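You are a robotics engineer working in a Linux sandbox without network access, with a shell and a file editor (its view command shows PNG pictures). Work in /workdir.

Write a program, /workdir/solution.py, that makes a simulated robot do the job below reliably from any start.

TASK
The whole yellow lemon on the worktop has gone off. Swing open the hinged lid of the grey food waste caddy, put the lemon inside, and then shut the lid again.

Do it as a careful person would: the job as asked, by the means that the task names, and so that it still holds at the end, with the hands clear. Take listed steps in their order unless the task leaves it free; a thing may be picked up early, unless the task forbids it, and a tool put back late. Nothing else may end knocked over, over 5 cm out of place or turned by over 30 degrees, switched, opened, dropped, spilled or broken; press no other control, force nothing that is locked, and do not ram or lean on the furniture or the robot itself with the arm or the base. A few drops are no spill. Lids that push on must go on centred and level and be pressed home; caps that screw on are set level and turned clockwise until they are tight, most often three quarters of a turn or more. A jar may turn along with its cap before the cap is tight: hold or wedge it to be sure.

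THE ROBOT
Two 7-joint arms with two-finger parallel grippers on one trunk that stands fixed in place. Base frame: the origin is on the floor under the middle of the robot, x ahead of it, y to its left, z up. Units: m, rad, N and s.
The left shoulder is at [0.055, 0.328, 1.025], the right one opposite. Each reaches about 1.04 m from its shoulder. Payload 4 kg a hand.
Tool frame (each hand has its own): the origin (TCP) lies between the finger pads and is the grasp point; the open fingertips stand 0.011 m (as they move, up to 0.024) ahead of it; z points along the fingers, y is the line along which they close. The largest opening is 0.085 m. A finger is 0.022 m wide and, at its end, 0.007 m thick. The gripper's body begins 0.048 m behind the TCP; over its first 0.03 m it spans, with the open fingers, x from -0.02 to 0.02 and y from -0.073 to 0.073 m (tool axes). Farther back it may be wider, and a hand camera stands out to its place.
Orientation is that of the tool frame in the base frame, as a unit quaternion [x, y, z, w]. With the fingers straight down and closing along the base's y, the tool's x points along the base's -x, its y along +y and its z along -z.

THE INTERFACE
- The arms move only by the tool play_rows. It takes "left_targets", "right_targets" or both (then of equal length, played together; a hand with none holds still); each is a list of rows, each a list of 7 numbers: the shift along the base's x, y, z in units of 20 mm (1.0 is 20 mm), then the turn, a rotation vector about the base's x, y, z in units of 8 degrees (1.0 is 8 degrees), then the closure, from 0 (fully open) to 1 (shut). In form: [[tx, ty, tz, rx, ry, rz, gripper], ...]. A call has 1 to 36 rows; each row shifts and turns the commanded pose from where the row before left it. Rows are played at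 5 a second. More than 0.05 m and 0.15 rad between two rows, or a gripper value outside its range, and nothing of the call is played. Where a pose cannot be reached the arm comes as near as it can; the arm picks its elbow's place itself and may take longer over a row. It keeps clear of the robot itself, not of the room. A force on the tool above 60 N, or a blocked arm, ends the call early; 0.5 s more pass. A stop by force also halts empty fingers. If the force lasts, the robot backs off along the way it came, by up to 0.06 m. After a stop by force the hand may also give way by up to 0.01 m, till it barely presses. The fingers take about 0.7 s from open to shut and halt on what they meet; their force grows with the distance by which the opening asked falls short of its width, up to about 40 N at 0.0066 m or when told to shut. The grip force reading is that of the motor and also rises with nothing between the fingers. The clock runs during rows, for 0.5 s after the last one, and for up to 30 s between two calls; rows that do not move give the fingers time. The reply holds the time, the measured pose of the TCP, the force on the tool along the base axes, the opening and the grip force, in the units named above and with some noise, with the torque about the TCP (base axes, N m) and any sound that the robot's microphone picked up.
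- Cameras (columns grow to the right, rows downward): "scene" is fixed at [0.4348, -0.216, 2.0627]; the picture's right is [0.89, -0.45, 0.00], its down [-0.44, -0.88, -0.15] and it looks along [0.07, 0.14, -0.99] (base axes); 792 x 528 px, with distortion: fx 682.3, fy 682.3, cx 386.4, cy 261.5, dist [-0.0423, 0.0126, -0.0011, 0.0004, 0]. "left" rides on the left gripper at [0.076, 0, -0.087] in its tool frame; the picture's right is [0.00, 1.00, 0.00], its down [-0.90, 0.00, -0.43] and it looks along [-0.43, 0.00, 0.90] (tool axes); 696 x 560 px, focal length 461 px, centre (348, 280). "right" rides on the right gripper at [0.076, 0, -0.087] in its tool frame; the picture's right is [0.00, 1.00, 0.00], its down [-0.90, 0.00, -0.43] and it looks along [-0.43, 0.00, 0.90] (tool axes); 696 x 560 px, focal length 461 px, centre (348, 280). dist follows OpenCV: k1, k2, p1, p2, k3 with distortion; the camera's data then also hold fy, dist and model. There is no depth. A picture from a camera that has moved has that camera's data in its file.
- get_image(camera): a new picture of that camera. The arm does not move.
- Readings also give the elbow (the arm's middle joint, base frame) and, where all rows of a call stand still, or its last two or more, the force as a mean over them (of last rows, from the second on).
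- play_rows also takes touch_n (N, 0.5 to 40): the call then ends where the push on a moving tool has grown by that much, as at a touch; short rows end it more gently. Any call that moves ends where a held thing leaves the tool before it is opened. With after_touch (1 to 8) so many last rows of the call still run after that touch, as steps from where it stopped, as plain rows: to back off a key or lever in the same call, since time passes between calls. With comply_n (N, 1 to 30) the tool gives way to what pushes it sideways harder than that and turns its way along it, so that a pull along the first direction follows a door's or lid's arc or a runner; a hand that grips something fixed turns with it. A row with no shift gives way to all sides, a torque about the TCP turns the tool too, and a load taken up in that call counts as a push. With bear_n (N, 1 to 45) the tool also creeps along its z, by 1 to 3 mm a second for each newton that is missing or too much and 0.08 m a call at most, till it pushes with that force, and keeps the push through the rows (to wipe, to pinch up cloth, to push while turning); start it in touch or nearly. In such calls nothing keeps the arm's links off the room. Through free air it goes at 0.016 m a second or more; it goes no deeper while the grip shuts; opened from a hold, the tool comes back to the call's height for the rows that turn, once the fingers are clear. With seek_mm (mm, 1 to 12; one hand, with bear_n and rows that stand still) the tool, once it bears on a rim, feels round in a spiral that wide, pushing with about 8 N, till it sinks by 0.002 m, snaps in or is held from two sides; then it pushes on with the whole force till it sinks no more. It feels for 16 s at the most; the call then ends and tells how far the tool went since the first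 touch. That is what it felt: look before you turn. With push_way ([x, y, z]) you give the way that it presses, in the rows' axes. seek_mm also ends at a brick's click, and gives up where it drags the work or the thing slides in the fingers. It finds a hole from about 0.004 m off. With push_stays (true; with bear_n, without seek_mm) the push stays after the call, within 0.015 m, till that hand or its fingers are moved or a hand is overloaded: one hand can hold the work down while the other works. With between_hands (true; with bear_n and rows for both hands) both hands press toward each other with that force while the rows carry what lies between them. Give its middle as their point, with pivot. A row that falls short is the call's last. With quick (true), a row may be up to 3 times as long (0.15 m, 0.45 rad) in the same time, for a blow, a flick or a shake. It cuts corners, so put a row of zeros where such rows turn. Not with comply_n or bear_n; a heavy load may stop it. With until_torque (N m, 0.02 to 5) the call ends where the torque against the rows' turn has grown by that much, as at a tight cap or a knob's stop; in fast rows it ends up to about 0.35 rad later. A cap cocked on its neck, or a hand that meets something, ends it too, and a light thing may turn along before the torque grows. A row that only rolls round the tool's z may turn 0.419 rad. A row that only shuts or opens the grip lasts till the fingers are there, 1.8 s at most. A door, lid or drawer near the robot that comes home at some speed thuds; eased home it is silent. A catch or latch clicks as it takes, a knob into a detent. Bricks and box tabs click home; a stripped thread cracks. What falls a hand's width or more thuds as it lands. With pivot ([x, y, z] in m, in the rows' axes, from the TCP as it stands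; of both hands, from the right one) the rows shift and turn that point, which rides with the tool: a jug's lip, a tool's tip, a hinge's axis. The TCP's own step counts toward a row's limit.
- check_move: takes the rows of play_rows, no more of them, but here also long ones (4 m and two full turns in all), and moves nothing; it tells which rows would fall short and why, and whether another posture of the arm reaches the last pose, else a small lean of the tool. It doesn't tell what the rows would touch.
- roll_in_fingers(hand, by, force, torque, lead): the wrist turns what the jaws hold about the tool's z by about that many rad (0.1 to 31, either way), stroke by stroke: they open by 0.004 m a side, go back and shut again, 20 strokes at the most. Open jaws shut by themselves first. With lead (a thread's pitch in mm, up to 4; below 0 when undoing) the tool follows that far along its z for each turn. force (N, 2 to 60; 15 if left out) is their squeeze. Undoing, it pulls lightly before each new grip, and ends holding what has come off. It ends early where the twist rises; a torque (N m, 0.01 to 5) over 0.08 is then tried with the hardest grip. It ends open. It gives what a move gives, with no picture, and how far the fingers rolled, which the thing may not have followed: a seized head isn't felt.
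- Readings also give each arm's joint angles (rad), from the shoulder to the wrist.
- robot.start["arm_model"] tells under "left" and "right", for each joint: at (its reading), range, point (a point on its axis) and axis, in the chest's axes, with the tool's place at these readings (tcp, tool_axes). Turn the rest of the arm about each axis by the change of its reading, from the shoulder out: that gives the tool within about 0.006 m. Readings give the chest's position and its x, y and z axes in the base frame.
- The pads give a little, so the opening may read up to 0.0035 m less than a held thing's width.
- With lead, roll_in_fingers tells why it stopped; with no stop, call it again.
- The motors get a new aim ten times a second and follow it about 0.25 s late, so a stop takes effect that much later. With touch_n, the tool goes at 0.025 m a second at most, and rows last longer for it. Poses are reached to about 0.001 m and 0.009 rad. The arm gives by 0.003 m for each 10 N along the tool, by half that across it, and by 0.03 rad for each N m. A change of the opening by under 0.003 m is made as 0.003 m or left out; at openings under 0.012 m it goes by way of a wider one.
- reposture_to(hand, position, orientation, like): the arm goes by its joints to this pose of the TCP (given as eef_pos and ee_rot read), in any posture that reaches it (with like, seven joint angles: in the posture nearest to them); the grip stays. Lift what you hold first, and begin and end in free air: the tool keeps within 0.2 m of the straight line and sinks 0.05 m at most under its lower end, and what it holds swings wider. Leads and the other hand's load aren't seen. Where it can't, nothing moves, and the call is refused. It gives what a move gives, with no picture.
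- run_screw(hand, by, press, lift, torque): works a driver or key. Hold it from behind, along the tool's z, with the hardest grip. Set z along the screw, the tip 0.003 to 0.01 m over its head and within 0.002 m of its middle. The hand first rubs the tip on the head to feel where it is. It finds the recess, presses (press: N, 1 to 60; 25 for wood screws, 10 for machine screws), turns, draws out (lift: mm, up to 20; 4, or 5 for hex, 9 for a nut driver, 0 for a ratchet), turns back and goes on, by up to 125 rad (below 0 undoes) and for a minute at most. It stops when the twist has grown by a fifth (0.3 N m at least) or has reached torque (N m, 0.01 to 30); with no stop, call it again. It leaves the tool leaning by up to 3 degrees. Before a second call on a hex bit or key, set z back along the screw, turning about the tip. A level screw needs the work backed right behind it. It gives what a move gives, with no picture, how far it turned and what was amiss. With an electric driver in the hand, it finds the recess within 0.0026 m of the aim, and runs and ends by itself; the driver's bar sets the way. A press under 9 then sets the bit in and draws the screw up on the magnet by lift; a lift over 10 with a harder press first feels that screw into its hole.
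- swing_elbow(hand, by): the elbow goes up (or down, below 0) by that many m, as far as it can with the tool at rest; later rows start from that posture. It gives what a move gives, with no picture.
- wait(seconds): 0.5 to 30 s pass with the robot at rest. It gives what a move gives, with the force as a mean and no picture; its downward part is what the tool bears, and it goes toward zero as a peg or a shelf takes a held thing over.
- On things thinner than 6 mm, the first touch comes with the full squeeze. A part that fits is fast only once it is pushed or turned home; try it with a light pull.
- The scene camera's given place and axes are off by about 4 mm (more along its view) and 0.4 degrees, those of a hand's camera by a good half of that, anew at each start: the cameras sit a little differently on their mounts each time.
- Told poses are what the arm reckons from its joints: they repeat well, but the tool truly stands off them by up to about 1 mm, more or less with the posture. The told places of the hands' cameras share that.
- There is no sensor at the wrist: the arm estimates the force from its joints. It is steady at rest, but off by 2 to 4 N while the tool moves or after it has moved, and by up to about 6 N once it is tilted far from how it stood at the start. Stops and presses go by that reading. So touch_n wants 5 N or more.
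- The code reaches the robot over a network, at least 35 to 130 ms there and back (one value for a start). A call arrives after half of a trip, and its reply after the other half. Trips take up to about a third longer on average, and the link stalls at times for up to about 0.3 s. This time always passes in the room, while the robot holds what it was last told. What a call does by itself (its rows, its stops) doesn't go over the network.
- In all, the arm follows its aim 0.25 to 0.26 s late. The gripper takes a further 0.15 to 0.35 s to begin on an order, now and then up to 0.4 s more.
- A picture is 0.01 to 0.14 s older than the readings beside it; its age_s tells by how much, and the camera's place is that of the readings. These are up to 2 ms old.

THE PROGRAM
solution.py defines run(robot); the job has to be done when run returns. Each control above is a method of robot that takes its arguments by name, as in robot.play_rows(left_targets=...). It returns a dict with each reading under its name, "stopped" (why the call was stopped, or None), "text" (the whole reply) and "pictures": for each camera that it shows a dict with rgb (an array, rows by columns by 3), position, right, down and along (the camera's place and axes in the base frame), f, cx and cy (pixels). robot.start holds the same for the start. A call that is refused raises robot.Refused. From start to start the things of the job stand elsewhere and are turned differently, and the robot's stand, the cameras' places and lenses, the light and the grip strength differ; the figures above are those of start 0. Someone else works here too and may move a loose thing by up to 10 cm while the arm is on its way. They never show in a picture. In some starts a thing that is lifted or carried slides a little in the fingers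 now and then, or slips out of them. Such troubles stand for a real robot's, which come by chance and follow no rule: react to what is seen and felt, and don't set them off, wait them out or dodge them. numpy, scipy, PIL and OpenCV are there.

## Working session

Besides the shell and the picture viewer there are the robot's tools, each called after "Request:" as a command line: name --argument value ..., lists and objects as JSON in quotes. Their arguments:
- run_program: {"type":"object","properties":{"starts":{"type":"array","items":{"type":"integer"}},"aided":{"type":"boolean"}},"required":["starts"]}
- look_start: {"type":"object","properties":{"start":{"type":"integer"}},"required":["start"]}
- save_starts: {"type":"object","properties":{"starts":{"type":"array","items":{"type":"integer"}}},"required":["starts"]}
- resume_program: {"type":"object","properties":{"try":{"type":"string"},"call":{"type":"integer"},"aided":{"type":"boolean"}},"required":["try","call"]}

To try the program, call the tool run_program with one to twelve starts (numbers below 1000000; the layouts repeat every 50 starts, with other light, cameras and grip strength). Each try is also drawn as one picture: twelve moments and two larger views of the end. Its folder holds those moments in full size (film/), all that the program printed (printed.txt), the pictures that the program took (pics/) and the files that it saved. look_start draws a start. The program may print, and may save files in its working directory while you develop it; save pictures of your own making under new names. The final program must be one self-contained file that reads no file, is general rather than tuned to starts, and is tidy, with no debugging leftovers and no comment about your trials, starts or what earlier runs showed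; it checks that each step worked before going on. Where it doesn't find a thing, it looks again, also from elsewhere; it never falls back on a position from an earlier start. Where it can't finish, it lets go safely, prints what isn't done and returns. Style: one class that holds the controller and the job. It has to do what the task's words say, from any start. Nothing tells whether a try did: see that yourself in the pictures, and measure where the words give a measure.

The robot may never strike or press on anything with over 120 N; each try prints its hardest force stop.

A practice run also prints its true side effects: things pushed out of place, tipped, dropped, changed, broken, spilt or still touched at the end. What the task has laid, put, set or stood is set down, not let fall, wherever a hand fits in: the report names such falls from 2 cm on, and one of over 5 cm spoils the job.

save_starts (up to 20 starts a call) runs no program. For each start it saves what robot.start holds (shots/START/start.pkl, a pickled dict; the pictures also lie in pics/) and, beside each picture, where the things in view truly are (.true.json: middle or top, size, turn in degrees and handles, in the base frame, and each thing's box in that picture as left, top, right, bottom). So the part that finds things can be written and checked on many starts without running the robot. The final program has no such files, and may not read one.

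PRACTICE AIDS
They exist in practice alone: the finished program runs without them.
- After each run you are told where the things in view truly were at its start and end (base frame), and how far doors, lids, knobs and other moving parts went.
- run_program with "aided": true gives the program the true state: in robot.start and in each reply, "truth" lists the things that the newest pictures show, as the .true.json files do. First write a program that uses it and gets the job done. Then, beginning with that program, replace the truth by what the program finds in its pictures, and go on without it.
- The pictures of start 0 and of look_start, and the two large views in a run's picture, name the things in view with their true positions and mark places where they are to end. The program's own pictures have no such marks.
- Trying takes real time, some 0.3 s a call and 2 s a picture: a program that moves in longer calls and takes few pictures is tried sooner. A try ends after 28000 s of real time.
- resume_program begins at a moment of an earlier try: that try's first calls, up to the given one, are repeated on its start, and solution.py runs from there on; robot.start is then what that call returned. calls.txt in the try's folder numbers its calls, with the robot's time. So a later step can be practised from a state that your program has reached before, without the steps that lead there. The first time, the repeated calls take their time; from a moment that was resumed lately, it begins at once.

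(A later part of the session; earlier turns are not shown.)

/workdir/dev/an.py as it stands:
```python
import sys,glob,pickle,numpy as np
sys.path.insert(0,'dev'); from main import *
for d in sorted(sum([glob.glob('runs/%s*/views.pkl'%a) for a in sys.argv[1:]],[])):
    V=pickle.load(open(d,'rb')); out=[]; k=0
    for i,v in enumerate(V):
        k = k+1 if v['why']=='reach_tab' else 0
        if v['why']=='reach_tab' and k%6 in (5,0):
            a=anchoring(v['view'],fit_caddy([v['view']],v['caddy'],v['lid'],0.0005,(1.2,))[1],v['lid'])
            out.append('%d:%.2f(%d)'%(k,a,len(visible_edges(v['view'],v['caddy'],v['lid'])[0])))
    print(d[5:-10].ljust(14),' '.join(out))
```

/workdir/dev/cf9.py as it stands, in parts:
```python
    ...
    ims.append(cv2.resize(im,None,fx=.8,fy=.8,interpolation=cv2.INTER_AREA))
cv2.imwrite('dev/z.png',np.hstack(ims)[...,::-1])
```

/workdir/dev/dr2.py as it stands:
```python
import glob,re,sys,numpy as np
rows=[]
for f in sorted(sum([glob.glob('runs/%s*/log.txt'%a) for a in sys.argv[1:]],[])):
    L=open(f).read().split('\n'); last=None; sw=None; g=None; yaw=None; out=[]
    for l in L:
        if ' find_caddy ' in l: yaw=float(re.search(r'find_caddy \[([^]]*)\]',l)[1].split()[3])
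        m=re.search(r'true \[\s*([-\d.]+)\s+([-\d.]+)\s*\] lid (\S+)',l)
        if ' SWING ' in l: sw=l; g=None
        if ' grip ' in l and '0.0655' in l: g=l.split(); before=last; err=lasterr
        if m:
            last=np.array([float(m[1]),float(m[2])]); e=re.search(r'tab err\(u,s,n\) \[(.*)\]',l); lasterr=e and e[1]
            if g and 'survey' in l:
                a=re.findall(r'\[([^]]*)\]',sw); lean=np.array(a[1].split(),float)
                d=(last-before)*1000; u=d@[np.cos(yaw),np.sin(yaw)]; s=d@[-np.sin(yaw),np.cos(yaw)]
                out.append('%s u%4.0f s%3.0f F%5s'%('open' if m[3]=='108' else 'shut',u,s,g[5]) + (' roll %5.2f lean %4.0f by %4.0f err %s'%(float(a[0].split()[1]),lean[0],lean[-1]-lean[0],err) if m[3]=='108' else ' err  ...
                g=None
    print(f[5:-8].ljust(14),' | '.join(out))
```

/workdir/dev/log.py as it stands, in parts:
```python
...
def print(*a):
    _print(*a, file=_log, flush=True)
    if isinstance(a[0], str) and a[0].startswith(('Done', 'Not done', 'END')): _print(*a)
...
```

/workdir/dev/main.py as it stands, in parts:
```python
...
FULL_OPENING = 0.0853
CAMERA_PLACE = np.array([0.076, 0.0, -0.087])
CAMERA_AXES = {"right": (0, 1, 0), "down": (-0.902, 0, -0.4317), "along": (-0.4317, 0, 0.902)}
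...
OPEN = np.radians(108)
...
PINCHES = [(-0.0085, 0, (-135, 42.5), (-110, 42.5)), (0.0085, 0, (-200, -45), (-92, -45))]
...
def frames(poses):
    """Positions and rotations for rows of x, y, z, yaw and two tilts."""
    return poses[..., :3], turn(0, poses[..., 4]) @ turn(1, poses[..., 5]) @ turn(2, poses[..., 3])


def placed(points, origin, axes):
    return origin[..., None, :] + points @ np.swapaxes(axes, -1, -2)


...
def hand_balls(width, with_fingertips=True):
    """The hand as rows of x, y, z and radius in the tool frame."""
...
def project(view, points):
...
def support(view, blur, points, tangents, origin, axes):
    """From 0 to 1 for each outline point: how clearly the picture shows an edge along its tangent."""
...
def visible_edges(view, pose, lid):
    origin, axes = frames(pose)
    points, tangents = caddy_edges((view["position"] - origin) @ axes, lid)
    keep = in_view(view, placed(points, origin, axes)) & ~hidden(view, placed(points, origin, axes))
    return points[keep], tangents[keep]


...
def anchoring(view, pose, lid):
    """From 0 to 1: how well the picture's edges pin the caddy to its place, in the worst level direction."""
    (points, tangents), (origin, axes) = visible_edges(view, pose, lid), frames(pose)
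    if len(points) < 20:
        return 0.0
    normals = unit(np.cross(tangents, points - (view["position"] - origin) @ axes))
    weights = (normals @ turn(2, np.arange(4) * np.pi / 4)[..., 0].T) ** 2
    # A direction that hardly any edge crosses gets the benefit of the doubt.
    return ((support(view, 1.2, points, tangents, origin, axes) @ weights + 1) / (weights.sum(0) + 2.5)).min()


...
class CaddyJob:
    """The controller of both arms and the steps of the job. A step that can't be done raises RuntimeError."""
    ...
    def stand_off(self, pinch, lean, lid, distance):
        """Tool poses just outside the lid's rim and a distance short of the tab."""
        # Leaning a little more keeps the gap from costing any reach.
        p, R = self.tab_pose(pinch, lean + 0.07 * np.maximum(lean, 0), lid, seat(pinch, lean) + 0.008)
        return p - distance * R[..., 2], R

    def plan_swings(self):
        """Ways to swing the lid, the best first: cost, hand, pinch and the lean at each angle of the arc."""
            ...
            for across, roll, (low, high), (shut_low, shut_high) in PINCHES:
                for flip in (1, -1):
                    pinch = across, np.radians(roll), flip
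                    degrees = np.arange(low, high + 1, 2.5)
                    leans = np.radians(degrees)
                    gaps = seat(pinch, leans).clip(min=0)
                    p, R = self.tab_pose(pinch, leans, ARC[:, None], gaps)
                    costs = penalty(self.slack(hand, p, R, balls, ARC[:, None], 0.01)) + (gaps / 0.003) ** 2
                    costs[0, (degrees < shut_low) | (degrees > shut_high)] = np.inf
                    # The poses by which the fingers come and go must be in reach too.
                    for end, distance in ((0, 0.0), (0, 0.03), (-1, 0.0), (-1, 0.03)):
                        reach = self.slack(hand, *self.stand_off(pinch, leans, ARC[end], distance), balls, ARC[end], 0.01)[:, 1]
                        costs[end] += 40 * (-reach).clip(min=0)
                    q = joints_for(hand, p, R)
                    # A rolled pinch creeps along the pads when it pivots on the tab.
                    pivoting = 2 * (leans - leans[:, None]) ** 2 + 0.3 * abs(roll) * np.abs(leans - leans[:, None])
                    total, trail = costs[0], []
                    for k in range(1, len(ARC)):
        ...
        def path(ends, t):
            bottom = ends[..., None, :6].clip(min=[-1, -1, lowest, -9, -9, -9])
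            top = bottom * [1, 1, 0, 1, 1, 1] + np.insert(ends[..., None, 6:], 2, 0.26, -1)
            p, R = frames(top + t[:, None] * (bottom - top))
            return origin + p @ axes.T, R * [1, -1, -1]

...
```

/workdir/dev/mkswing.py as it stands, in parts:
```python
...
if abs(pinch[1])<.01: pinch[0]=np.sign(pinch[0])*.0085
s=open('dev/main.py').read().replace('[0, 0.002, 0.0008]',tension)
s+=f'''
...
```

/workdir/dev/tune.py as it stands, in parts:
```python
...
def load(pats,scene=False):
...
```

```bash
cd /workdir; cat > dev/an2.py <<'EOF'
import sys,numpy as np
sys.path.insert(0,'dev'); from main import *
j=CaddyJob.__new__(CaddyJob); j.caddy=np.array([.6,-.2,.9,0,0,0])
for across,roll,(lo,hi),(slo,shi) in PINCHES:
  for flip in (1,-1):
    for lid,(a,b) in ((0.0,(slo,shi)),(OPEN,(lo,hi))):
        out=[]
        for deg in np.arange(a,b+1,10):
            n=[]
            for dist,w in ((0.03,FULL_OPENING),(0,0.078)):
                p,R=j.stand_off((across,np.radians(roll),flip),np.radians(deg),lid,dist)
                v={k:R@np.array(x) for k,x in CAMERA_AXES.items()}
                balls=hand_balls(w); balls=balls[balls[:,2]>-0.07]
                v.update(position=p+R@CAMERA_PLACE,f=461,cx=348,cy=280,rgb=np.zeros((560,696,3)),covers=np.column_stack([placed(balls[:,:3],p,R),balls[:,3]+.002]))
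                n.append(len(visible_edges(v,j.caddy,lid)[0]))
            out.append('%d:%d/%d'%(deg,*n))
        print(across,roll,flip,'open' if lid else 'shut',' '.join(out))
EOF
python dev/an2.py
```

```text
-0.0085 0 1 shut -110:86/66 -100:88/69 -90:90/77 -80:89/80 -70:92/79 -60:208/84 -50:150/108 -40:152/133 -30:159/134 -20:145/82 -10:90/76 0:82/65 10:77/54 20:72/52 30:74/58 40:48/63
-0.0085 0 1 open -135:98/85 -125:114/104 -115:193/185 -105:217/209 -95:237/227 -85:283/277 -75:310/312 -65:295/296 -55:267/265 -45:237/216 -35:231/207 -25:183/137 -15:66/83 -5:47/39 5:47/37 15:45/39 25:43/38 35:43/38
-0.0085 0 -1 shut -110:168/156 -100:171/158 -90:182/162 -80:177/179 -70:178/180 -60:151/122 -50:135/104 -40:125/92 -30:120/58 -20:59/40 -10:46/37 0:43/35 10:40/35 20:38/30 30:35/15 40:24/14
-0.0085 0 -1 open -135:226/198 -125:283/225 -115:308/259 -105:285/261 -95:266/254 -85:252/241 -75:218/190 -65:157/153 -55:99/86 -45:88/62 -35:81/51 -25:60/50 -15:47/38 -5:43/37 5:41/35 15:40/31 25:38/26 35:34/15
0.0085 0 1 shut -92:86/77 -82:88/83 -72:95/85 -62:110/103 -52:159/152
0.0085 0 1 open -200:54/49 -190:55/49 -180:56/50 -170:57/50 -160:60/50 -150:81/51 -140:86/55 -130:94/81 -120:111/106 -110:196/195 -100:218/215 -90:270/266 -80:273/275 -70:307/294 -60:305/312 -50:253/247
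0.0085 0 -1 shut -92:174/149 -82:178/163 -72:175/173 -62:182/170 -52:147/122
0.0085 0 -1 open -200:47/37 -190:47/38 -180:47/39 -170:49/39 -160:145/42 -150:203/153 -140:206/151 -130:221/158 -120:299/208 -110:280/256 -100:265/246 -90:251/229 -80:214/196 -70:188/179 -60:156/146 -50:101/92
-0.009 -14 1 shut -3:80/67 7:72/61 17:65/55 27:62/54 37:51/65
-0.009 -14 1 open -50:230/235 -40:219/213 -30:175/152 -20:132/84 -10:54/72 0:43/38 10:43/38 20:43/38 30:43/39 40:45/37
-0.009 -14 -1 shut -3:45/29 7:41/28 17:38/27 27:36/14 37:23/12
-0.009 -14 -1 open -50:71/64 -40:68/57 -30:65/52 -20:60/33 -10:49/31 0:43/29 10:41/27 20:36/27 30:34/13 40:23/11
-0.009 -7 1 shut -3:83/69 7:73/57 17:69/52 27:66/52 37:48/66
-0.009 -7 1 open -50:251/241 -40:227/212 -30:210/158 -20:133/89 -10:45/72 0:44/38 10:42/38 20:43/39 30:41/39 40:42/38
-0.009 -7 -1 shut -3:42/32 7:39/29 17:38/27 27:36/24 37:24/14
-0.009 -7 -1 open -50:87/70 -40:69/56 -30:67/49 -20:64/38 -10:44/33 0:42/31 10:39/28 20:36/27 30:34/15 40:24/15
-0.009 7 1 shut -3:82/68 7:76/60 17:68/50 27:69/50 37:49/65
-0.009 7 1 open -50:252/242 -40:228/213 -30:214/160 -20:133/93 -10:46/72 0:43/38 10:44/37 20:43/38 30:43/38 40:44/37
-0.009 7 -1 shut -3:43/32 7:39/30 17:37/26 27:36/23 37:24/15
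-0.009 7 -1 open -50:88/69 -40:69/58 -30:66/48 -20:64/37 -10:45/33 0:43/31 10:39/29 20:36/25 30:34/14 40:24/14
-0.009 14 1 shut -3:80/68 7:72/62 17:64/53 27:62/55 37:49/66
-0.009 14 1 open -50:228/236 -40:220/213 -30:179/149 -20:132/89 -10:55/75 0:44/40 10:42/36 20:43/38 30:43/38 40:44/36
-0.009 14 -1 shut -3:43/29 7:40/29 17:38/27 27:36/14 37:24/13
-0.009 14 -1 open -50:73/62 -40:67/58 -30:64/52 -20:59/33 -10:48/31 0:43/29 10:39/28 20:37/27 30:34/14 40:24/12
```

```bash
cd /workdir; python - <<'EOF'
s=open('dev/main.py').read()
a="""frames(pose)
    if len(points) < 20:
        return 0.0
    normals"""
assert s.count(a)==1
s=s.replace(a,a.replace("if len(points) < 20:","if not len(points):"))
open('dev/main.py','w').write(s)
EOF
sed -n 1,60p dev/kin.py | cut -c1-220; python - <<'EOF'
import pickle
L=pickle.load(open('/workdir/dev/layouts.pkl','rb')); print(type(L), list(L.items())[0] if isinstance(L,dict) else L[0])
EOF
```

```text
"""Kinematic stand-in: runs the whole job with true perception and measures the gaps of all moves."""
import sys,time,inspect,pickle,json,io,contextlib; sys.path.insert(0,'/workdir/dev')
import main
from main import *
from multiprocessing import Pool
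np.set_printoptions(precision=2,suppress=True,linewidth=220)
def real_layouts():
    try: return pickle.load(open('/workdir/dev/layouts.pkl','rb'))
    except FileNotFoundError: pass
    from p3 import job
    out=[]
    for s in range(50):
        j,w=job(s)
        if s==46: j.inward,j.front=turn(2,np.radians(-44))[:,0],.453
        out.append((j.caddy,j.inward,j.front,w.true_lemon,w.true_axis))
    pickle.dump(out,open('/workdir/dev/layouts.pkl','wb')); return out
L=real_layouts()
class Fake:
    class Refused(Exception): pass
    def __init__(s,caddy,lemon):
        s.caddy,s.lid,s.lemon=caddy,0.,lemon; s.held=None; s.pinch=None; s.events=[]; s.worst={}; s.calls=0
        s.q={h:rest_joints(h) for h in SIDE}; s.w=dict.fromkeys(SIDE,FULL_OPENING); s.P={h:pose_for(h,s.q[h]) for h in SIDE}
        s.start=s.reply()
    def reply(s,**extra):
        r=dict(stopped=None,text='',**extra)
        for h in SIDE:
            r[h+'_eef_pos']=s.P[h][0].tolist(); r[h+'_ee_rot']=Rotation.from_matrix(s.P[h][1]).as_quat().tolist(); r[h+'_gripper_width']=s.w[h]
            r[h+'_grasp_force']=20.; r[h+'_elbow']=elbow_at(h,s.q[h]); r[h+'_joint angles']=[0]*6+[SIDE[h]*s.q[h][5]]
        return r
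    def tab(s):
        o,A=frames(s.caddy); return o+A@(HINGE+turn(1,-s.lid)@TAB)
    def where(s):
        return '<'.join([f.function for f in inspect.stack(0)[2:9] if f.filename.endswith('main.py') and f.function not in('run','<lambda>')][:4])
    def check(s,h,why):
        o,A=frames(s.caddy); p,R=s.P[h]
        if s.pinch==h:
            v=(p-o)@A-HINGE; c=(s.contact@R.T+p-o)@A-HINGE; s.lid=float(np.clip(np.arctan2(c[2],c[0])-np.arctan2(TAB[2],TAB[0]),0,OPEN))
        if s.held==h: s.lemon=(p+R@s.rel[0],np.arctan2(*(R@s.rel[1])[1::-1]))
        for g in SIDE:
            p,R=s.P[g]; b=hand_balls(s.w[g],np.linalg.norm(p-s.tab())>.06); wr,el=p-HAND*R[:,2],elbow_at(g,s.q[g]); t=np.linspace(0,1,12)[:,None]
            parts={'hand':(placed(b[:,:3],p,R),b[:,3]),'fore':(wr+t*(el-wr),.047),'upper':(el+t*(shoulder(g)-el),.052)}
            if s.held==g: parts['lemon']=(s.lemon[0][None],.028)
            for n,(pts,r) in parts.items():
                gap=(caddy_gap((pts-o)@A,s.lid)-r).min()
                if n!='lemon': gap=min(gap,(pts[:,2]-WORKTOP-r).min())
                k=(g[0]+' '+n,why)
                if gap<s.worst.get(k,-.002): s.worst[k]=gap
    def go(s,h,p,R):
        q=joints_for(h,p,R); q[5]+=2*np.pi*round((s.q[h][5]-q[5])/2/np.pi)
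        span=np.linalg.norm(p-HAND*R[:,2]-shoulder(h))
        if span>.7345 or q[2]>2.6 or abs(q[5])>3.1 or q[4]>2.6: return False
        s.q[h],s.P[h]=q,(p,R); return True
    def play_rows(s,left_targets=None,right_targets=None,**kw):
        h='left' if left_targets else 'right'; why=s.where(); s.calls+=1
        for row in np.array(left_targets or right_targets):
            assert np.linalg.norm(row[:3])*.02<=.05 and np.linalg.norm(row[3:6])*np.radians(8)<=.15 and 0<=row[6]<=1
            p,R=s.P[h]
            if not s.go(h,p+.02*row[:3],Rotation.from_rotvec(np.radians(8)*row[3:6]).as_matrix()@R):
                s.events.append('reach '+why); return s.reply(**{'out of reach':1})
            p,R=s.P[h]; ask=(1-row[6])*FULL_OPENING
<class 'list'> (array([ 0.577     , -0.186     ,  0.9       ,  0.48875649,  0.        ,
        0.        ]), array([1., 0., 0.]), np.float64(0.45199999999999996), array([0.528, 0.049, 0.928]), np.float64(-0.3764903344465235))
```

```bash
cd /workdir; cat > dev/an3.py <<'EOF'
import sys,pickle,numpy as np
sys.path.insert(0,'dev'); from main import *
from multiprocessing import Pool
L=pickle.load(open('dev/layouts.pkl','rb'))
def f(i):
    j=CaddyJob.__new__(CaddyJob); j.caddy,j.inward,j.front=L[i][:3]
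    P=j.plan_swings(); out=[]
    for k,p in enumerate(P):
        if p[0]<P[0][0]+6 and p[2][2]==-1 and max(p[3][0],p[3][-1])>np.radians(24): out.append('#%d c%.1f(best %.1f) %s roll %.0f lean %.0f..%.0f'%(k,p[0],P[0][0],p[1],np.degrees(p[2][1]),*np.degrees(p[3][[0,-1]])))
    return i,out
for i,o in Pool(4).map(f,range(50)):
    if o: print(i,o[:2])
EOF
OMP_NUM_THREADS=1 python dev/an3.py
```

```text
0 ['#3 c3.8(best 0.5) right roll 0 lean 25..-45', '#5 c4.3(best 0.5) right roll 7 lean 28..-22']
1 ['#3 c3.3(best 1.2) right roll 7 lean 28..22']
2 ['#7 c3.1(best 0.7) left roll 0 lean 32..-12']
9 ['#5 c2.1(best 1.0) right roll 0 lean 28..0']
13 ['#1 c1.0(best 0.6) right roll 0 lean 25..-53', '#2 c2.1(best 0.6) right roll 7 lean 25..15']
16 ['#3 c3.9(best 1.2) left roll -7 lean 35..15', '#5 c4.0(best 1.2) right roll 0 lean 30..-45']
17 ['#1 c1.5(best 0.8) right roll 0 lean 25..-50', '#2 c2.5(best 0.8) right roll -7 lean 28..15']
20 ['#5 c1.7(best 1.1) right roll 0 lean 28..-15', '#8 c5.5(best 1.1) right roll -7 lean 35..18']
21 ['#0 c0.6(best 0.6) right roll 0 lean 25..-32', '#7 c2.4(best 0.6) right roll -7 lean 30..18']
25 ['#2 c2.8(best 0.5) right roll 0 lean 25..-53']
26 ['#4 c6.3(best 1.0) right roll -7 lean 30..-20']
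28 ['#1 c2.4(best 0.8) right roll 0 lean 25..-42', '#4 c3.3(best 0.8) right roll 7 lean 28..10']
30 ['#3 c3.0(best 0.6) left roll 14 lean 28..18', '#4 c3.2(best 0.6) left roll 7 lean 35..20']
31 ['#1 c4.1(best 4.0) right roll -7 lean 35..10', '#3 c4.3(best 4.0) right roll 0 lean 38..-45']
37 ['#9 c3.8(best 0.4) right roll 14 lean 25..15']
38 ['#1 c0.7(best 0.7) right roll 0 lean 25..-32', '#7 c2.5(best 0.7) right roll -7 lean 30..18']
42 ['#3 c3.8(best 1.0) left roll -14 lean 30..18', '#6 c4.3(best 1.0) left roll -7 lean 35..20']
46 ['#9 c3.8(best 0.4) right roll -14 lean 28..15']
47 ['#4 c3.7(best 0.5) right roll 0 lean 25..-53']
```

```bash
cd /workdir; cat > dev/steep.py <<'EOF'

class Steep(Logged):
    def plan_swings(s):
        P = super().plan_swings()
        good = [p for p in P if p[0] < P[0][0] + 4 and p[2][2] == -1]
        return [max(good, key=lambda p: p[3][0] + 0.3 * p[3][-1])] if good else P
Logged = Steep
EOF
cat dev/main.py dev/log.py dev/steep.py > solution.py
```

```text
(no output)
```

Request:
run_program --starts '[31,16,30,21,2,38]' --aided true

```text
start 31: the program ran to its end; ended at 230 s after 96 calls; force stops 0; side effects: none; picture: runs/055_start31/film.png
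truly, at the start (base frame, m): food waste caddy lid middle [0.678, 0.024, 1.095], turned to -0.0 degrees (shut 0.0, open 108.0); lemon middle [0.777, 0.399, 0.928]; food waste caddy middle [0.678, 0.023, 0.994], turned 157.0 degrees; food waste caddy handle middle [0.642, -0.063, 1.053], turned to -94.0 degrees (shut -94.0, open 94.0)
truly, at the end (base frame, m): food waste caddy lid middle [0.679, -0.065, 1.095], turned to -0.0 degrees (shut 0.0, open 108.0); lemon middle [0.687, -0.063, 0.932]; food waste caddy middle [0.679, -0.066, 0.994], turned 155.0 degrees
truly, parts that move: food waste caddy lid turns from 0 (shut) to 108 (open) degrees: -0 at the start, -0 to 108 on the way, -0 at the end; food waste caddy handle turns from -94 (shut) to 94 (open) degrees: -94 at the start, -94 to -94 on the way, -94 at the end; spray rocker turns from 12 (shut) to 0 (open) degrees: 0 at the start, 0 to 0 on the way, 0 at the end; pause button slides from 3 (shut) to 0 (open) mm: -0 at the start, -0 to -0 on the way, -0 at the end; spray head slides from 0 (shut) to 150 (open) mm: -0 at the start, -0 to -0 on the way, -0 at the end; tap spout turns from -29 (shut) to 75 (open) degrees: -29.3 at the start, -29.3 to -29.3 on the way, -29.3 at the end
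Done: the lemon lies in the caddy and the lid is shut.
END 229.9 cpu 26

start 16: the program ran to its end; ended at 248 s after 98 calls; force stops 0; side effects: none; picture: runs/055_start16/film.png
truly, at the start (base frame, m): food waste caddy lid middle [0.655, -0.069, 1.095], turned to -0.0 degrees (shut 0.0, open 108.0); lemon middle [0.683, 0.112, 0.928]; food waste caddy middle [0.654, -0.069, 0.994], turned 98.0 degrees; food waste caddy handle middle [0.561, -0.083, 1.053], turned to -94.0 degrees (shut -94.0, open 94.0)
truly, at the end (base frame, m): food waste caddy lid middle [0.647, -0.132, 1.095], turned to -0.0 degrees (shut 0.0, open 108.0); lemon middle [0.661, -0.151, 0.932]; food waste caddy middle [0.646, -0.132, 0.994], turned 95.0 degrees
truly, parts that move: food waste caddy lid turns from 0 (shut) to 108 (open) degrees: -0 at the start, -0 to 108 on the way, -0 at the end; food waste caddy handle turns from -94 (shut) to 94 (open) degrees: -94 at the start, -94 to -94 on the way, -94 at the end; spray rocker turns from 12 (shut) to 0 (open) degrees: 0 at the start, 0 to 0 on the way, 0 at the end; pause button slides from 3 (shut) to 0 (open) mm: -0 at the start, -0 to -0 on the way, -0 at the end; spray head slides from 0 (shut) to 150 (open) mm: -0 at the start, -0 to -0 on the way, -0 at the end; tap spout turns from -29 (shut) to 75 (open) degrees: -29.3 at the start, -29.3 to -29.3 on the way, -29.3 at the end
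Done: the lemon lies in the caddy and the lid is shut.
END 248.2 cpu 26

start 30: the program ran to its end; ended at 189 s after 76 calls; force stops 0; side effects: none; picture: runs/055_start30/film.png
truly, at the start (base frame, m): food waste caddy lid middle [0.64, -0.064, 1.095], turned to -0.0 degrees (shut 0.0, open 108.0); lemon middle [0.568, 0.283, 0.928]; food waste caddy middle [0.64, -0.063, 0.994], turned -2.0 degrees; food waste caddy handle middle [0.644, 0.031, 1.053], turned to -94.0 degrees (shut -94.0, open 94.0)
truly, at the end (base frame, m): food waste caddy lid middle [0.636, -0.062, 1.095], turned to -0.0 degrees (shut 0.0, open 108.0); food waste caddy middle [0.636, -0.061, 0.994], turned -3.0 degrees
truly, parts that move: food waste caddy lid turns from 0 (shut) to 108 (open) degrees: -0 at the start, -0 to 108 on the way, -0 at the end; food waste caddy handle turns from -94 (shut) to 94 (open) degrees: -94 at the start, -94 to -94 on the way, -94 at the end
Done: the lemon lies in the caddy and the lid is shut.
END 189.1 cpu 21

start 21: the program ran to its end; ended at 335 s after 144 calls; force stops 0; side effects: none; picture: runs/055_start21/film.png
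truly, at the start (base frame, m): food waste caddy lid middle [0.641, -0.155, 1.095], turned to -0.0 degrees (shut 0.0, open 108.0); lemon middle [0.689, 0.331, 0.928]; food waste caddy middle [0.64, -0.154, 0.994], turned 48.0 degrees; food waste caddy handle middle [0.571, -0.091, 1.053], turned to -94.0 degrees (shut -94.0, open 94.0)
truly, at the end (base frame, m): food waste caddy lid middle [0.64, -0.155, 1.095], turned to -0.0 degrees (shut 0.0, open 108.0); lemon middle [0.627, -0.192, 0.932]; food waste caddy middle [0.639, -0.154, 0.994], turned 49.0 degrees
truly, parts that move: food waste caddy lid turns from 0 (shut) to 108 (open) degrees: -0 at the start, -0 to 108 on the way, -0 at the end; food waste caddy handle turns from -94 (shut) to 94 (open) degrees: -94 at the start, -94 to -94 on the way, -94 at the end; spray rocker turns from 12 (shut) to 0 (open) degrees: 0 at the start, 0 to 0 on the way, 0 at the end; spray head slides from 0 (shut) to 150 (open) mm: -0 at the start, -0 to -0 on the way, -0 at the end; pause button slides from 3 (shut) to 0 (open) mm: -0 at the start, -0 to -0 on the way, -0 at the end; strainer knob slides from 0 (shut) to 4 (open) mm: 0 at the start, 0 to 0 on the way, 0 at the end
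Done: the lemon lies in the caddy and the lid is shut.
END 335.0 cpu 34

start 2: the program ran to its end; ended at 218 s after 93 calls; force stops 0; side effects: none; picture: runs/055_start2/film.png
truly, at the start (base frame, m): food waste caddy lid middle [0.649, 0.057, 1.095], turned to -0.0 degrees (shut 0.0, open 108.0); lemon middle [0.606, 0.3, 0.928]; food waste caddy middle [0.649, 0.058, 0.994], turned -3.0 degrees; food waste caddy handle middle [0.654, 0.152, 1.053], turned to -94.0 degrees (shut -94.0, open 94.0)
truly, at the end (base frame, m): food waste caddy lid middle [0.645, 0.06, 1.095], turned to -0.0 degrees (shut 0.0, open 108.0); food waste caddy middle [0.645, 0.061, 0.994], turned -1.0 degrees
truly, parts that move: food waste caddy lid turns from 0 (shut) to 108 (open) degrees: -0 at the start, -0 to 108 on the way, -0 at the end; food waste caddy handle turns from -94 (shut) to 94 (open) degrees: -94 at the start, -94 to -94 on the way, -94 at the end; spray rocker turns from 12 (shut) to 0 (open) degrees: 0 at the start, 0 to 0 on the way, 0 at the end; pause button slides from 3 (shut) to 0 (open) mm: -0 at the start, -0 to -0 on the way, -0 at the end; spray head slides from 0 (shut) to 150 (open) mm: -0 at the start, -0 to -0 on the way, -0 at the end; strainer knob slides from 0 (shut) to 4 (open) mm: 0 at the start, 0 to 0 on the way, 0 at the end
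Done: the lemon lies in the caddy and the lid is shut.
END 218.3 cpu 22

start 38: the program ran to its end; ended at 194 s after 76 calls; force stops 0; side effects: none; picture: runs/055_start38/film.png
truly, at the start (base frame, m): food waste caddy lid middle [0.672, -0.281, 1.095], turned to -0.0 degrees (shut 0.0, open 108.0); lemon middle [0.687, -0.048, 0.928]; food waste caddy middle [0.671, -0.28, 0.994], turned 37.0 degrees; food waste caddy handle middle [0.614, -0.205, 1.053], turned to -94.0 degrees (shut -94.0, open 94.0)
truly, at the end (base frame, m): food waste caddy lid middle [0.672, -0.279, 1.095], turned to -0.0 degrees (shut 0.0, open 108.0); food waste caddy middle [0.671, -0.279, 0.994], turned 37.0 degrees
truly, parts that move: food waste caddy lid turns from 0 (shut) to 108 (open) degrees: -0 at the start, -0 to 108 on the way, -0 at the end; food waste caddy handle turns from -94 (shut) to 94 (open) degrees: -94 at the start, -94 to -94 on the way, -94 at the end
Done: the lemon lies in the caddy and the lid is shut.
END 194.1 cpu 19
```

```bash
cd /workdir; grep -E '!!|##|confirm False|swing False|NO ROUTE' runs/055*/log.txt | cut -c6-190; python dev/dr2.py 055; OMP_NUM_THREADS=1 python dev/an.py 055
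```

```text
055_start16/log.txt: 56.6 swing False
055_start21/log.txt: 85.7   !! right None [('right hand out of reach, approached as far as the arm can', 'row 6 (row 6: joint 6 at its end (1 is at the shoulder); short by 0.007 m and 0
055_start21/log.txt:159.5 confirm False score 0.67 true [ 0.631 -0.148] lid 108 xy err [ 0. -0.] tab err(u,s,n) [-1.6 -0.1  2.1]
055_start21/log.txt:164.1 swing False
055_start21/log.txt:177.6   !! right None [('right hand out of reach, approached as far as the arm can', 'row 6 (row 6: joint 6 at its end (1 is at the shoulder); short by 0.006 m and 0
055_start21/log.txt:206.9 confirm False score 0.67 true [ 0.631 -0.148] lid 108 xy err [-0. -1.] tab err(u,s,n) [-1.4 -0.9  1.9]
055_start21/log.txt:211.6 swing False
055_start21/log.txt:224.6   !! right None [('right hand out of reach, approached as far as the arm can', 'row 6 (row 6: joint 6 at its end (1 is at the shoulder); short by 0.009 m and 0
055_start21/log.txt:250.6 confirm False score 0.67 true [ 0.631 -0.148] lid 108 xy err [-0. -0.] tab err(u,s,n) [-1.6 -0.6  2.3]
055_start21/log.txt:255.2 swing False
055_start21/log.txt:268.2   !! right None [('right hand out of reach, approached as far as the arm can', 'row 6 (row 6: joint 6 at its end (1 is at the shoulder); short by 0.007 m and 0
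055_start31/log.txt: 53.5 swing False
055_start31/log.txt:213.7   ## heard: thud
055_start31/log.txt:217.4   !! right None [('right hand out of reach, approached as far as the arm can', 'row 3 (row 3: joint 4 at its end (1 is at the shoulder); short by 0.006 m and 0
055_start16    open u  -3 s -3 F 17.5 roll -0.12 lean   28 by  -42 err -0.5  2.1  0.3 | shut u  -2 s -1 F 17.7 err -2.1  0.3  1.9
055_start2     open u  -9 s -4 F 18.0 roll  0.12 lean   25 by   -5 err -0.7  0.7  0.9 | shut u   6 s  0 F 18.1 err -1.5  0.5  0.7
055_start21    open u -11 s -2 F 18.4 roll -0.12 lean   28 by  -12 err -1.3 -0.3  1.4 | shut u  10 s  1 F 18.0 err -1.7 -0.7  1.5
055_start30    open u -15 s -3 F 17.8 roll  0.12 lean   32 by  -12 err -0.3 -0.1  1.5 | shut u  13 s -1 F 17.7 err -2.6  0.5 -1. 
055_start31    open u  -2 s  1 F 17.8 roll  0.12 lean   38 by  -20 err  0.8 -1.2  1.7 | shut u  -3 s -0 F 18.2 err -0.4  0.5  0.5
055_start38    open u -11 s  2 F 17.8 roll -0.12 lean   30 by  -12 err -0.8 -0.6  0.8 | shut u  10 s -2 F 18.2 err -0.2 -1.2  0.5
055_start16    5:0.39(24) 6:0.34(15) 5:0.25(36) 6:0.40(24) 5:0.53(47) 6:0.46(34)
055_start2     5:0.25(36) 6:0.40(23) 5:0.22(37) 6:0.30(26)
055_start21    5:0.24(34) 6:0.40(13) 5:0.18(37) 5:0.18(37) 5:0.18(38) 5:0.21(37) 6:0.40(25)
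055_start30    5:0.41(34) 6:0.40(14) 5:0.27(36) 6:0.30(26)
055_start31    5:0.30(25) 6:0.38(15) 5:0.40(22) 6:0.40(13) 5:0.26(36) 6:0.30(27)
055_start38    5:0.41(34) 6:0.40(14) 5:0.29(36) 6:0.30(27)
```

```bash
cd /workdir; for s in 16 31; do echo == $s; grep -E 'confirm|SWING|swing|survey|find_caddy|grip|back_off' runs/055_start$s/log.txt | head -13 | cut -c1-170; done; grep -E 'SWING' runs/055_start21/log.txt; cat > dev/an4.py <<'EOF'
import sys,pickle,numpy as np
sys.path.insert(0,'dev'); from main import *
def tile(v):
    im=v['view']['rgb'][...,::-1].copy(); pose=v['caddy']; e=visible_edges(v['view'],pose,v['lid'])
    s=support(v['view'],1.2,*e,*frames(pose))
    for q,x in zip(project(v['view'],placed(e[0],*frames(pose))),s): cv2.circle(im,tuple(int(a) for a in q),3,(0,int(255*min(1,2*x)),int(255*(1-min(1,2*x)))),-1)
    cv2.putText(im,'%.1f'%v['t'],(5,25),0,.8,(0,255,255),2); return im
T=[]
for a in sys.argv[1:]:
    d,t=a.split(':'); V=pickle.load(open('runs/%s/views.pkl'%d,'rb')); T.append(tile(min(V,key=lambda v:abs(v['t']-float(t)))))
while len(T)%3: T.append(0*T[0])
cv2.imwrite('dev/z.png',cv2.resize(np.vstack([np.hstack(T[i:i+3]) for i in range(0,len(T),3)]),None,fx=.8,fy=.8))
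EOF
```

```text
== 16
 20.4 find_caddy [ 0.642 -0.072  0.9    0.141 -0.002  0.   ] 0 true [ 0.654 -0.069] lid -0 xy err [-12.  -3.] tab err(u,s,n) [-11.4  -2.1  -0.1]
 20.4 SWING 3.5 left [-0.009 -0.122 -1.   ] [35.  20.  17.5 17.5]
 38.6 survey 0.0112 score 0.53 true [ 0.654 -0.069] lid -0 xy err [-1.  1.] tab err(u,s,n) [-0.7  1.2  0.5]
 41.5 confirm True score 0.64 true [ 0.654 -0.069] lid -0 xy err [-0.  1.] tab err(u,s,n) [0.8 0.7 0.4]
 42.9 confirm True score 0.64 true [ 0.654 -0.069] lid -0 xy err [0. 1.] tab err(u,s,n) [0.9 0.8 0.3]
 44.4 confirm True score 0.29 true [ 0.651 -0.128] lid -0 xy err [ 3. 60.] tab err(u,s,n) [12.3 66.7  0.4]
 45.8 confirm True score 0.49 true [ 0.651 -0.128] lid -0 xy err [ 3. 60.] tab err(u,s,n) [12.2 66.7  0.4]
 48.1 confirm True score 0.00 true [ 0.651 -0.128] lid -0 xy err [ 3. 60.] tab err(u,s,n) [12.2 66.7  0.4]
 51.4 grip left 0.0655 0.0653 0.0 [0.7, 0.4, -0.4]
 51.4 back_off 0.0653 [0.7, 0.4, -0.4] [0.52, 0.934, -0.501, 0.429, 0.782, 1.321, 2.313]
 56.6 swing False
 69.2 find_caddy [ 0.639 -0.131  0.9    0.08  -0.     0.001] 0 true [ 0.651 -0.128] lid -0 xy err [-12.  -3.] tab err(u,s,n) [-11.5  -1.   -0.2]
 69.2 SWING 4.4 right [-0.009 -0.122 -1.   ] [ 27.5  20.    0.  -15. ]
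== 31
 19.9 find_caddy [ 0.678  0.019  0.9    1.194  0.    -0.001] 0 true [0.678 0.023] lid -0 xy err [-0. -4.] tab err(u,s,n) [-2.9  0.9 -0.4]
 19.9 SWING 3.8 right [-0.009 -0.122 -1.   ] [35.  20.  12.5 12.5]
 36.5 survey 0.0044 score 0.50 true [0.678 0.023] lid -0 xy err [ 0. -1.] tab err(u,s,n) [ 0.2 -0.3  1.8]
 39.0 confirm True score 0.65 true [0.678 0.023] lid -0 xy err [ 0. -0.] tab err(u,s,n) [ 0.5 -0.4  1.6]
 40.3 confirm True score 0.61 true [0.678 0.023] lid -0 xy err [ 0. -0.] tab err(u,s,n) [ 0.6 -0.4  1.6]
 41.7 confirm True score 0.59 true [0.678 0.023] lid -0 xy err [ 0. -1.] tab err(u,s,n) [ 0.4 -0.2  1.3]
 43.2 confirm True score 0.26 true [ 0.682 -0.062] lid -0 xy err [-4. 85.] tab err(u,s,n) [78.2 41.9  1.5]
 45.2 confirm True score 0.00 true [ 0.682 -0.062] lid -0 xy err [-4. 85.] tab err(u,s,n) [78.2 41.9  1.5]
 48.6 grip right 0.0655 0.0653 0.0 [-0.6, -0.6, 1.7]
 48.6 back_off 0.0653 [-0.6, -0.6, 1.7] [0.412, 0.908, -0.398, 0.464, 0.096, 1.222, -2.585]
 53.5 swing False
 64.1 find_caddy [ 0.683 -0.066  0.9    1.13   0.001 -0.001] 0 true [ 0.682 -0.062] lid -0 xy err [ 1. -4.] tab err(u,s,n) [-2.3 -1.1 -0.4]
 64.1 SWING 4.7 right [-0.009  0.122 -1.   ] [37.5 22.5 17.5 17.5]
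 20.1 SWING 2.2 right [-0.009 -0.122 -1.   ] [27.5 17.5 15.  15. ]
146.0 SWING 2.2 right [-0.009 -0.122 -1.   ] [27.5 17.5 15.  15. ]
185.7 SWING 2.0 right [-0.009 -0.122 -1.   ] [27.5 17.5 15.  15. ]
229.7 SWING 2.0 right [-0.009 -0.122 -1.   ] [27.5 17.5 15.  15. ]
273.2 SWING 2.0 right [-0.009 -0.122 -1.   ] [27.5 17.5 15.  15. ]
```

```bash
cd /workdir; python dev/an4.py 055_start16:42.9 055_start16:44.4 055_start16:45.8 055_start31:43.2 055_start31:45.2 055_start21:159.5
```

```text
(no output)
```

View /workdir/dev/z.png

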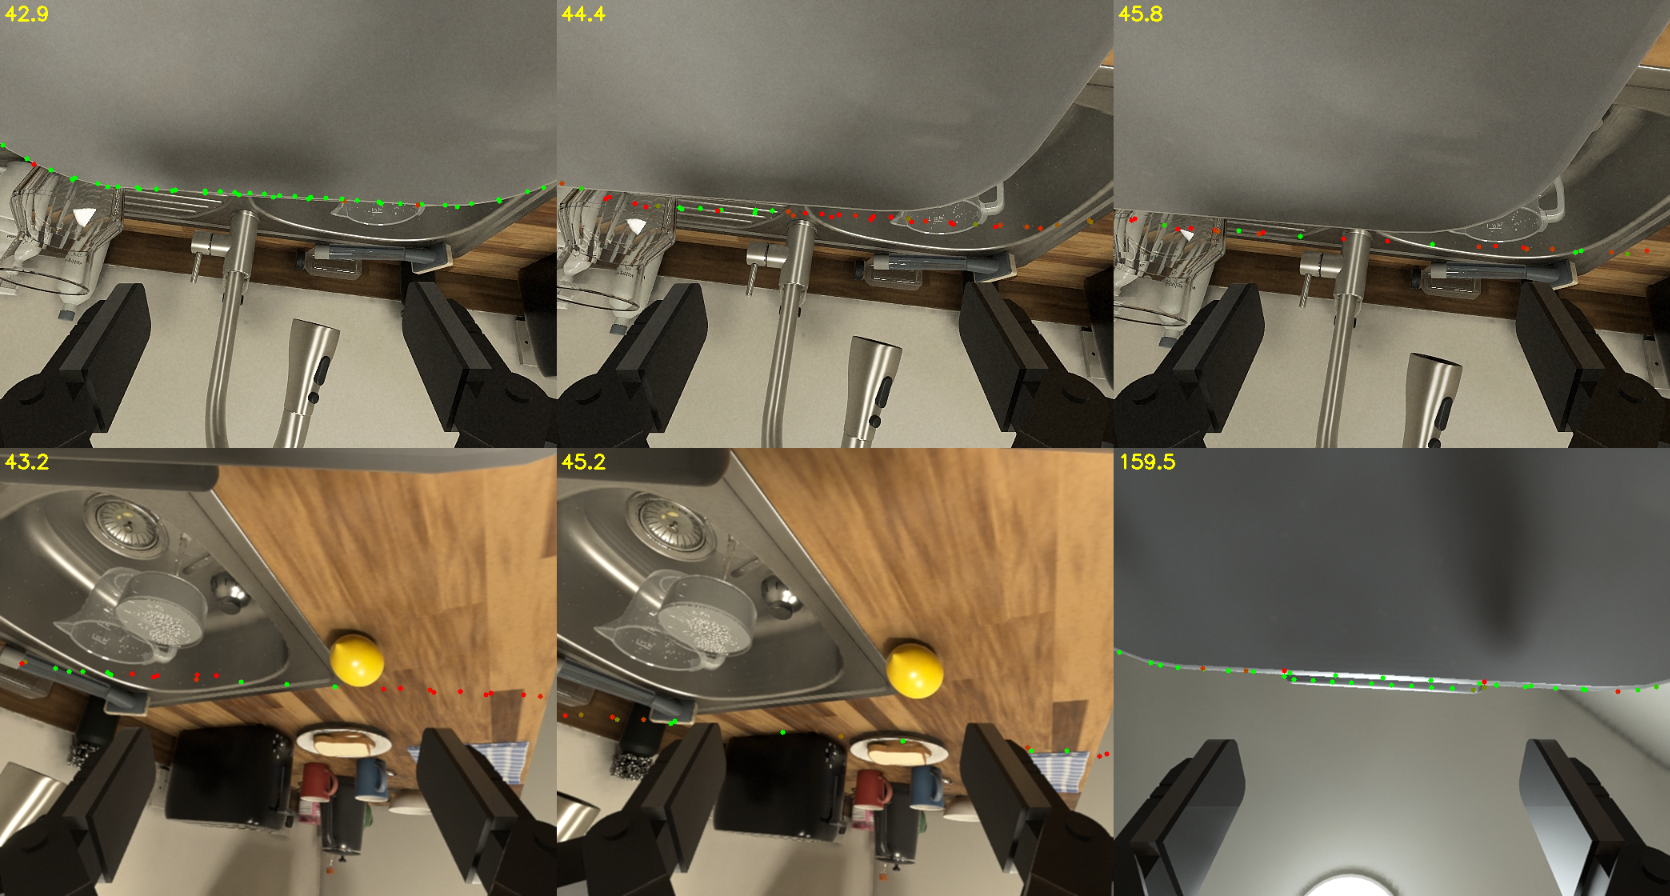

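```bash
cd /workdir; cat > dev/an5.py <<'EOF'
import sys,pickle,numpy as np
sys.path.insert(0,'dev'); from main import *
from multiprocessing import Pool
L=pickle.load(open('dev/layouts.pkl','rb'))
def f(i):
    j=CaddyJob.__new__(CaddyJob); j.caddy,j.inward,j.front=L[i%50][:3]
    if i>=50:
        r=np.random.default_rng(i); a=r.uniform(0,7); j.caddy=j.caddy+[*(r.uniform(.03,.09)*np.array([np.cos(a),np.sin(a)])),0,r.uniform(-.3,.3),0,0]
    P=j.plan_swings(); bad=lambda p:p[2][2]==-1 and p[3][0]>np.radians(-25)
    d=lambda p:'c%.1f %s %.4f roll %.0f flip %d lean %.0f..%.0f'%(p[0],p[1],p[2][0],np.degrees(p[2][1]),p[2][2],*np.degrees(p[3][[0,-1]]))
    alt=next(p for p in P if not bad(p))
    return i,bad(P[0]),alt[0]-P[0][0],d(P[0]),d(alt)
R=Pool(4).map(f,range(300))
for r in R:
    if r[1] and (r[0]<50 or r[2]>.7): print(r[0],'%.2f'%r[2],r[3],'|',r[4])
print(sum(r[1] for r in R),len(R), np.round(sorted(r[2] for r in R if r[1]),2))
EOF
OMP_NUM_THREADS=1 python dev/an5.py
```

```text
9 0.00 c1.0 right -0.0090 roll 7 flip -1 lean 15..15 | c1.0 right -0.0090 roll 7 flip 1 lean 15..15
15 0.00 c1.2 right -0.0085 roll 0 flip -1 lean 12..-22 | c1.2 right -0.0085 roll 0 flip 1 lean 12..-22
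21 0.00 c0.6 right -0.0085 roll 0 flip -1 lean 25..-32 | c0.6 right -0.0085 roll 0 flip 1 lean 25..-32
126 3.61 c5.7 right -0.0085 roll 0 flip -1 lean 38..-45 | c9.3 right -0.0085 roll 0 flip 1 lean 42..-55
20 300 [0.   0.   0.   0.   0.   0.   0.   0.   0.   0.   0.   0.   0.   0.
 0.   0.   0.   0.01 0.02 3.61]
```

```bash
cd /workdir; python - <<'EOF'
s=open('dev/main.py').read()
a="""                    costs[0, (degrees < shut_low) | (degrees > shut_high)] = np.inf
"""
assert s.count(a)==1
s=s.replace(a,a+"""                    # A camera that hangs right over the shut lid sees too little of the caddy.
                    costs[0] += 1.5 * (flip < 0) * (degrees > -25)
""")
open('dev/main.py','w').write(s)
EOF
cp dev/main.py dev/main_v12.py; sed -n 60,140p dev/kin.py | cut -c1-200; nproc
```

```text
            p,R=s.P[h]; ask=(1-row[6])*FULL_OPENING
            if ask<.069 and np.linalg.norm(p-s.tab())<.035:
                if s.pinch!=h: s.pinch,s.contact=h,(s.tab()-p)@R
                s.w[h]=.07
            elif ask<.05 and (s.held==h or np.linalg.norm(p-s.lemon[0])<.02):
                if s.held!=h: s.held,s.rel=h,((s.lemon[0]-p)@R,turn(2,s.lemon[1])[:,0]@R)
                s.w[h]=.052
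            else:
                s.w[h]=ask
                if s.pinch==h: s.pinch=None; s.lid=OPEN if s.lid>1.6 else 0.
                if s.held==h:
                    s.held=None; fall=s.lemon[0][2]-.933
                    if fall>.01: s.events.append('FALL %.0f'%(fall*1000))
                    s.lemon=(np.r_[s.lemon[0][:2],.929],s.lemon[1])
            s.check(h,why)
        return s.reply()
    def reposture_to(s,hand,position,orientation,like):
        a=s.q[hand]; b=joints_for(hand,np.array(position),Rotation.from_quat(orientation).as_matrix()); why=s.where()
        if s.calls>2: s.events.append('reposture')
        for t in np.linspace(0,1,30):
            s.q[hand]=a+t*(b-a); s.P[hand]=pose_for(hand,s.q[hand]); s.check(hand,why)
        return s.reply()
class Job(CaddyJob):
    def calibrate(s,h): return None
    def look(s,camera):
        if camera in SIDE: s.aim[camera]=s.pose(camera)
        s.on_look(inspect.stack(0)[1].function); return {}
    def find_caddy(s):
        next(s.lookouts()); s.caddy,s.lid=s.robot.caddy.copy(),s.robot.lid; s.inward,s.front=s.edge
    def off(s): return np.linalg.norm((s.robot.caddy-s.caddy)[:4]*[1,1,1,.1])
    def survey(s,view):
        off=s.off()
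        if off>.045 or s.lid!=s.robot.lid: return np.inf
        s.caddy=s.robot.caddy.copy(); return off
    def confirm(s,views): return s.off()<.01
    def spot_lemon(s,view,e=None): return None if s.in_caddy(s.robot.lemon[0]) else s.robot.lemon
    def sees_lemon_inside(s,view): return bool(s.in_caddy(s.robot.lemon[0]))
    def plan_route(s,*a):
        r=super().plan_route(*a)
        if r[1] is None and inspect.stack(0)[1].function=='sweep': s.robot.events.append('noroute '+s.robot.where())
        return r
    def choose_hand(s,lemon):
        r=super().choose_hand(lemon)
        if r[1]: s.robot.events.append('relay')
        return r
def one(k):
    rng=np.random.default_rng(k); main.RANDOM=np.random.default_rng(k)
    pool=[int(x) for x in sys.argv[4].split(',')] if len(sys.argv)>4 else range(50)
    n=pool[k%len(pool)]; caddy,inward,front,lemon,axis=L[n]; caddy=caddy.copy(); along=np.cross(UP,inward)
    def clear(c,l):
        o,A=frames(c); return .065<c[:3]@inward-front<.2 and .03<l@inward-front<.23 and outside(*((l-o)@A)[:2],.095,.108,.035)>.06
    if sys.argv[3]=='random':
        while True:
            c=caddy[:3]+along*rng.uniform(-.05,.05); c+=(front+rng.uniform(.075,.19)-c@inward)*inward; c=np.r_[c,rng.uniform(-np.pi,np.pi),0,0]
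            l=lemon+along*rng.uniform(-.1,.04); l+=(front+rng.uniform(.03,.22)-l@inward)*inward
            if clear(c,l): break
        caddy,lemon,axis=c,l,rng.uniform(0,np.pi)
    r=Fake(caddy,(lemon,axis)); j=Job(r); j.edge=inward,front; looks=[]; target=rng.choice(['caddy','caddy','lemon'])
    def on_look(who):
        looks.append(who)
        if who==('reach_tab' if target=='caddy' else 'pick_lemon') and looks.count(who)==(3 if target=='caddy' else 2):
            for _ in range(200):
                d=turn(2,rng.uniform(0,7))[:,0]*rng.uniform(.05,.1)
                c,l=(r.caddy+np.r_[d,rng.uniform(-.2,.2),0,0],r.lemon) if target=='caddy' else (r.caddy,(r.lemon[0]+d,r.lemon[1]+rng.uniform(-.3,.3)))
                old=r.caddy,r.lemon,dict(r.worst); r.caddy,r.lemon=c,l; r.check('left','x'); hit=len(r.worst)>len(old[2]); r.worst=old[2]
                if clear(c,l[0]) and not hit: return
                r.caddy,r.lemon=old[:2]
    j.on_look=on_look; out=io.StringIO(); t=time.time()
    with contextlib.redirect_stdout(out): j.run()
    ev={e:r.events.count(e) for e in r.events}; hits={' '.join(k):round(v*1000) for k,v in r.worst.items()}
    done=out.getvalue().startswith('Done')
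    return done,bool(hits),'%d L%d %s caddy %s %4.0f lemon %s %s %s %s'%(k,n,target,r.caddy[:2],np.degrees(r.caddy[3]),lemon[:2],'' if done else out.getvalue().strip(),ev or '',hits or '') if hits or 
if __name__=='__main__':
    bad=hit=n=0
    with Pool(2) as p:
        for d,h,line in p.imap(one,range(int(sys.argv[1]),int(sys.argv[2]))):
            n+=1; bad+=not d; hit+=h
            if line: print(line,flush=True)
    print('runs',n,'not done',bad,'with hits',hit)
2
```

```bash
cd /workdir; OMP_NUM_THREADS=1 timeout 560 python dev/kin.py 0 50 real > dev/k_real.txt 2>&1; wc -l dev/k_real.txt; grep -c Done dev/k_real.txt; grep -v Done dev/k_real.txt | head -20 | cut -c1-250; tail -8 dev/k_real.txt | cut -c1-250
```

```text
6 dev/k_real.txt
0
17 L17 lemon caddy [ 0.64 -0.15]  -12 lemon [0.62 0.31]   {'l hand follow<set_down<put_in<bin_lemon': -6, 'l hand grip<set_down<put_in<bin_lemon': -6}
18 L18 lemon caddy [ 0.61 -0.2 ]  -75 lemon [0.71 0.09]   {'l hand follow<set_down<put_in<bin_lemon': -6, 'l hand grip<set_down<put_in<bin_lemon': -6}
26 L26 lemon caddy [ 0.69 -0.22]    4 lemon [0.59 0.04]   {'l hand follow<set_down<put_in<bin_lemon': -7, 'l hand grip<set_down<put_in<bin_lemon': -7}
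31 L31 caddy caddy [0.75 0.06]   67 lemon [0.78 0.4 ] Not done: open the lid, put the lemon inside, shut the lid (the lid's tab can't be held). {'reach follow<reach_tab<swing_once<swing_lid': 7, 'reach follow<back_off<swing_once<swing_lid': 7} 
47 L47 caddy caddy [ 0.58 -0.46]   -4 lemon [ 0.56 -0.04]   {'r hand follow<set_down<put_in<bin_lemon': -3, 'r fore follow<set_down<put_in<bin_lemon': -5, 'r hand grip<set_down<put_in<bin_lemon': -3, 'r fore grip<set_down<put_in<bin_lemon': -5}
runs 50 not done 1 with hits 4
17 L17 lemon caddy [ 0.64 -0.15]  -12 lemon [0.62 0.31]   {'l hand follow<set_down<put_in<bin_lemon': -6, 'l hand grip<set_down<put_in<bin_lemon': -6}
18 L18 lemon caddy [ 0.61 -0.2 ]  -75 lemon [0.71 0.09]   {'l hand follow<set_down<put_in<bin_lemon': -6, 'l hand grip<set_down<put_in<bin_lemon': -6}
26 L26 lemon caddy [ 0.69 -0.22]    4 lemon [0.59 0.04]   {'l hand follow<set_down<put_in<bin_lemon': -7, 'l hand grip<set_down<put_in<bin_lemon': -7}
31 L31 caddy caddy [0.75 0.06]   67 lemon [0.78 0.4 ] Not done: open the lid, put the lemon inside, shut the lid (the lid's tab can't be held). {'reach follow<reach_tab<swing_once<swing_lid': 7, 'reach follow<back_off<swing_once<swing_lid': 7} 
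47 L47 caddy caddy [ 0.58 -0.46]   -4 lemon [ 0.56 -0.04]   {'r hand follow<set_down<put_in<bin_lemon': -3, 'r fore follow<set_down<put_in<bin_lemon': -5, 'r hand grip<set_down<put_in<bin_lemon': -3, 'r fore grip<set_down<put_in<bin_lemon': -5}
runs 50 not done 1 with hits 4
```

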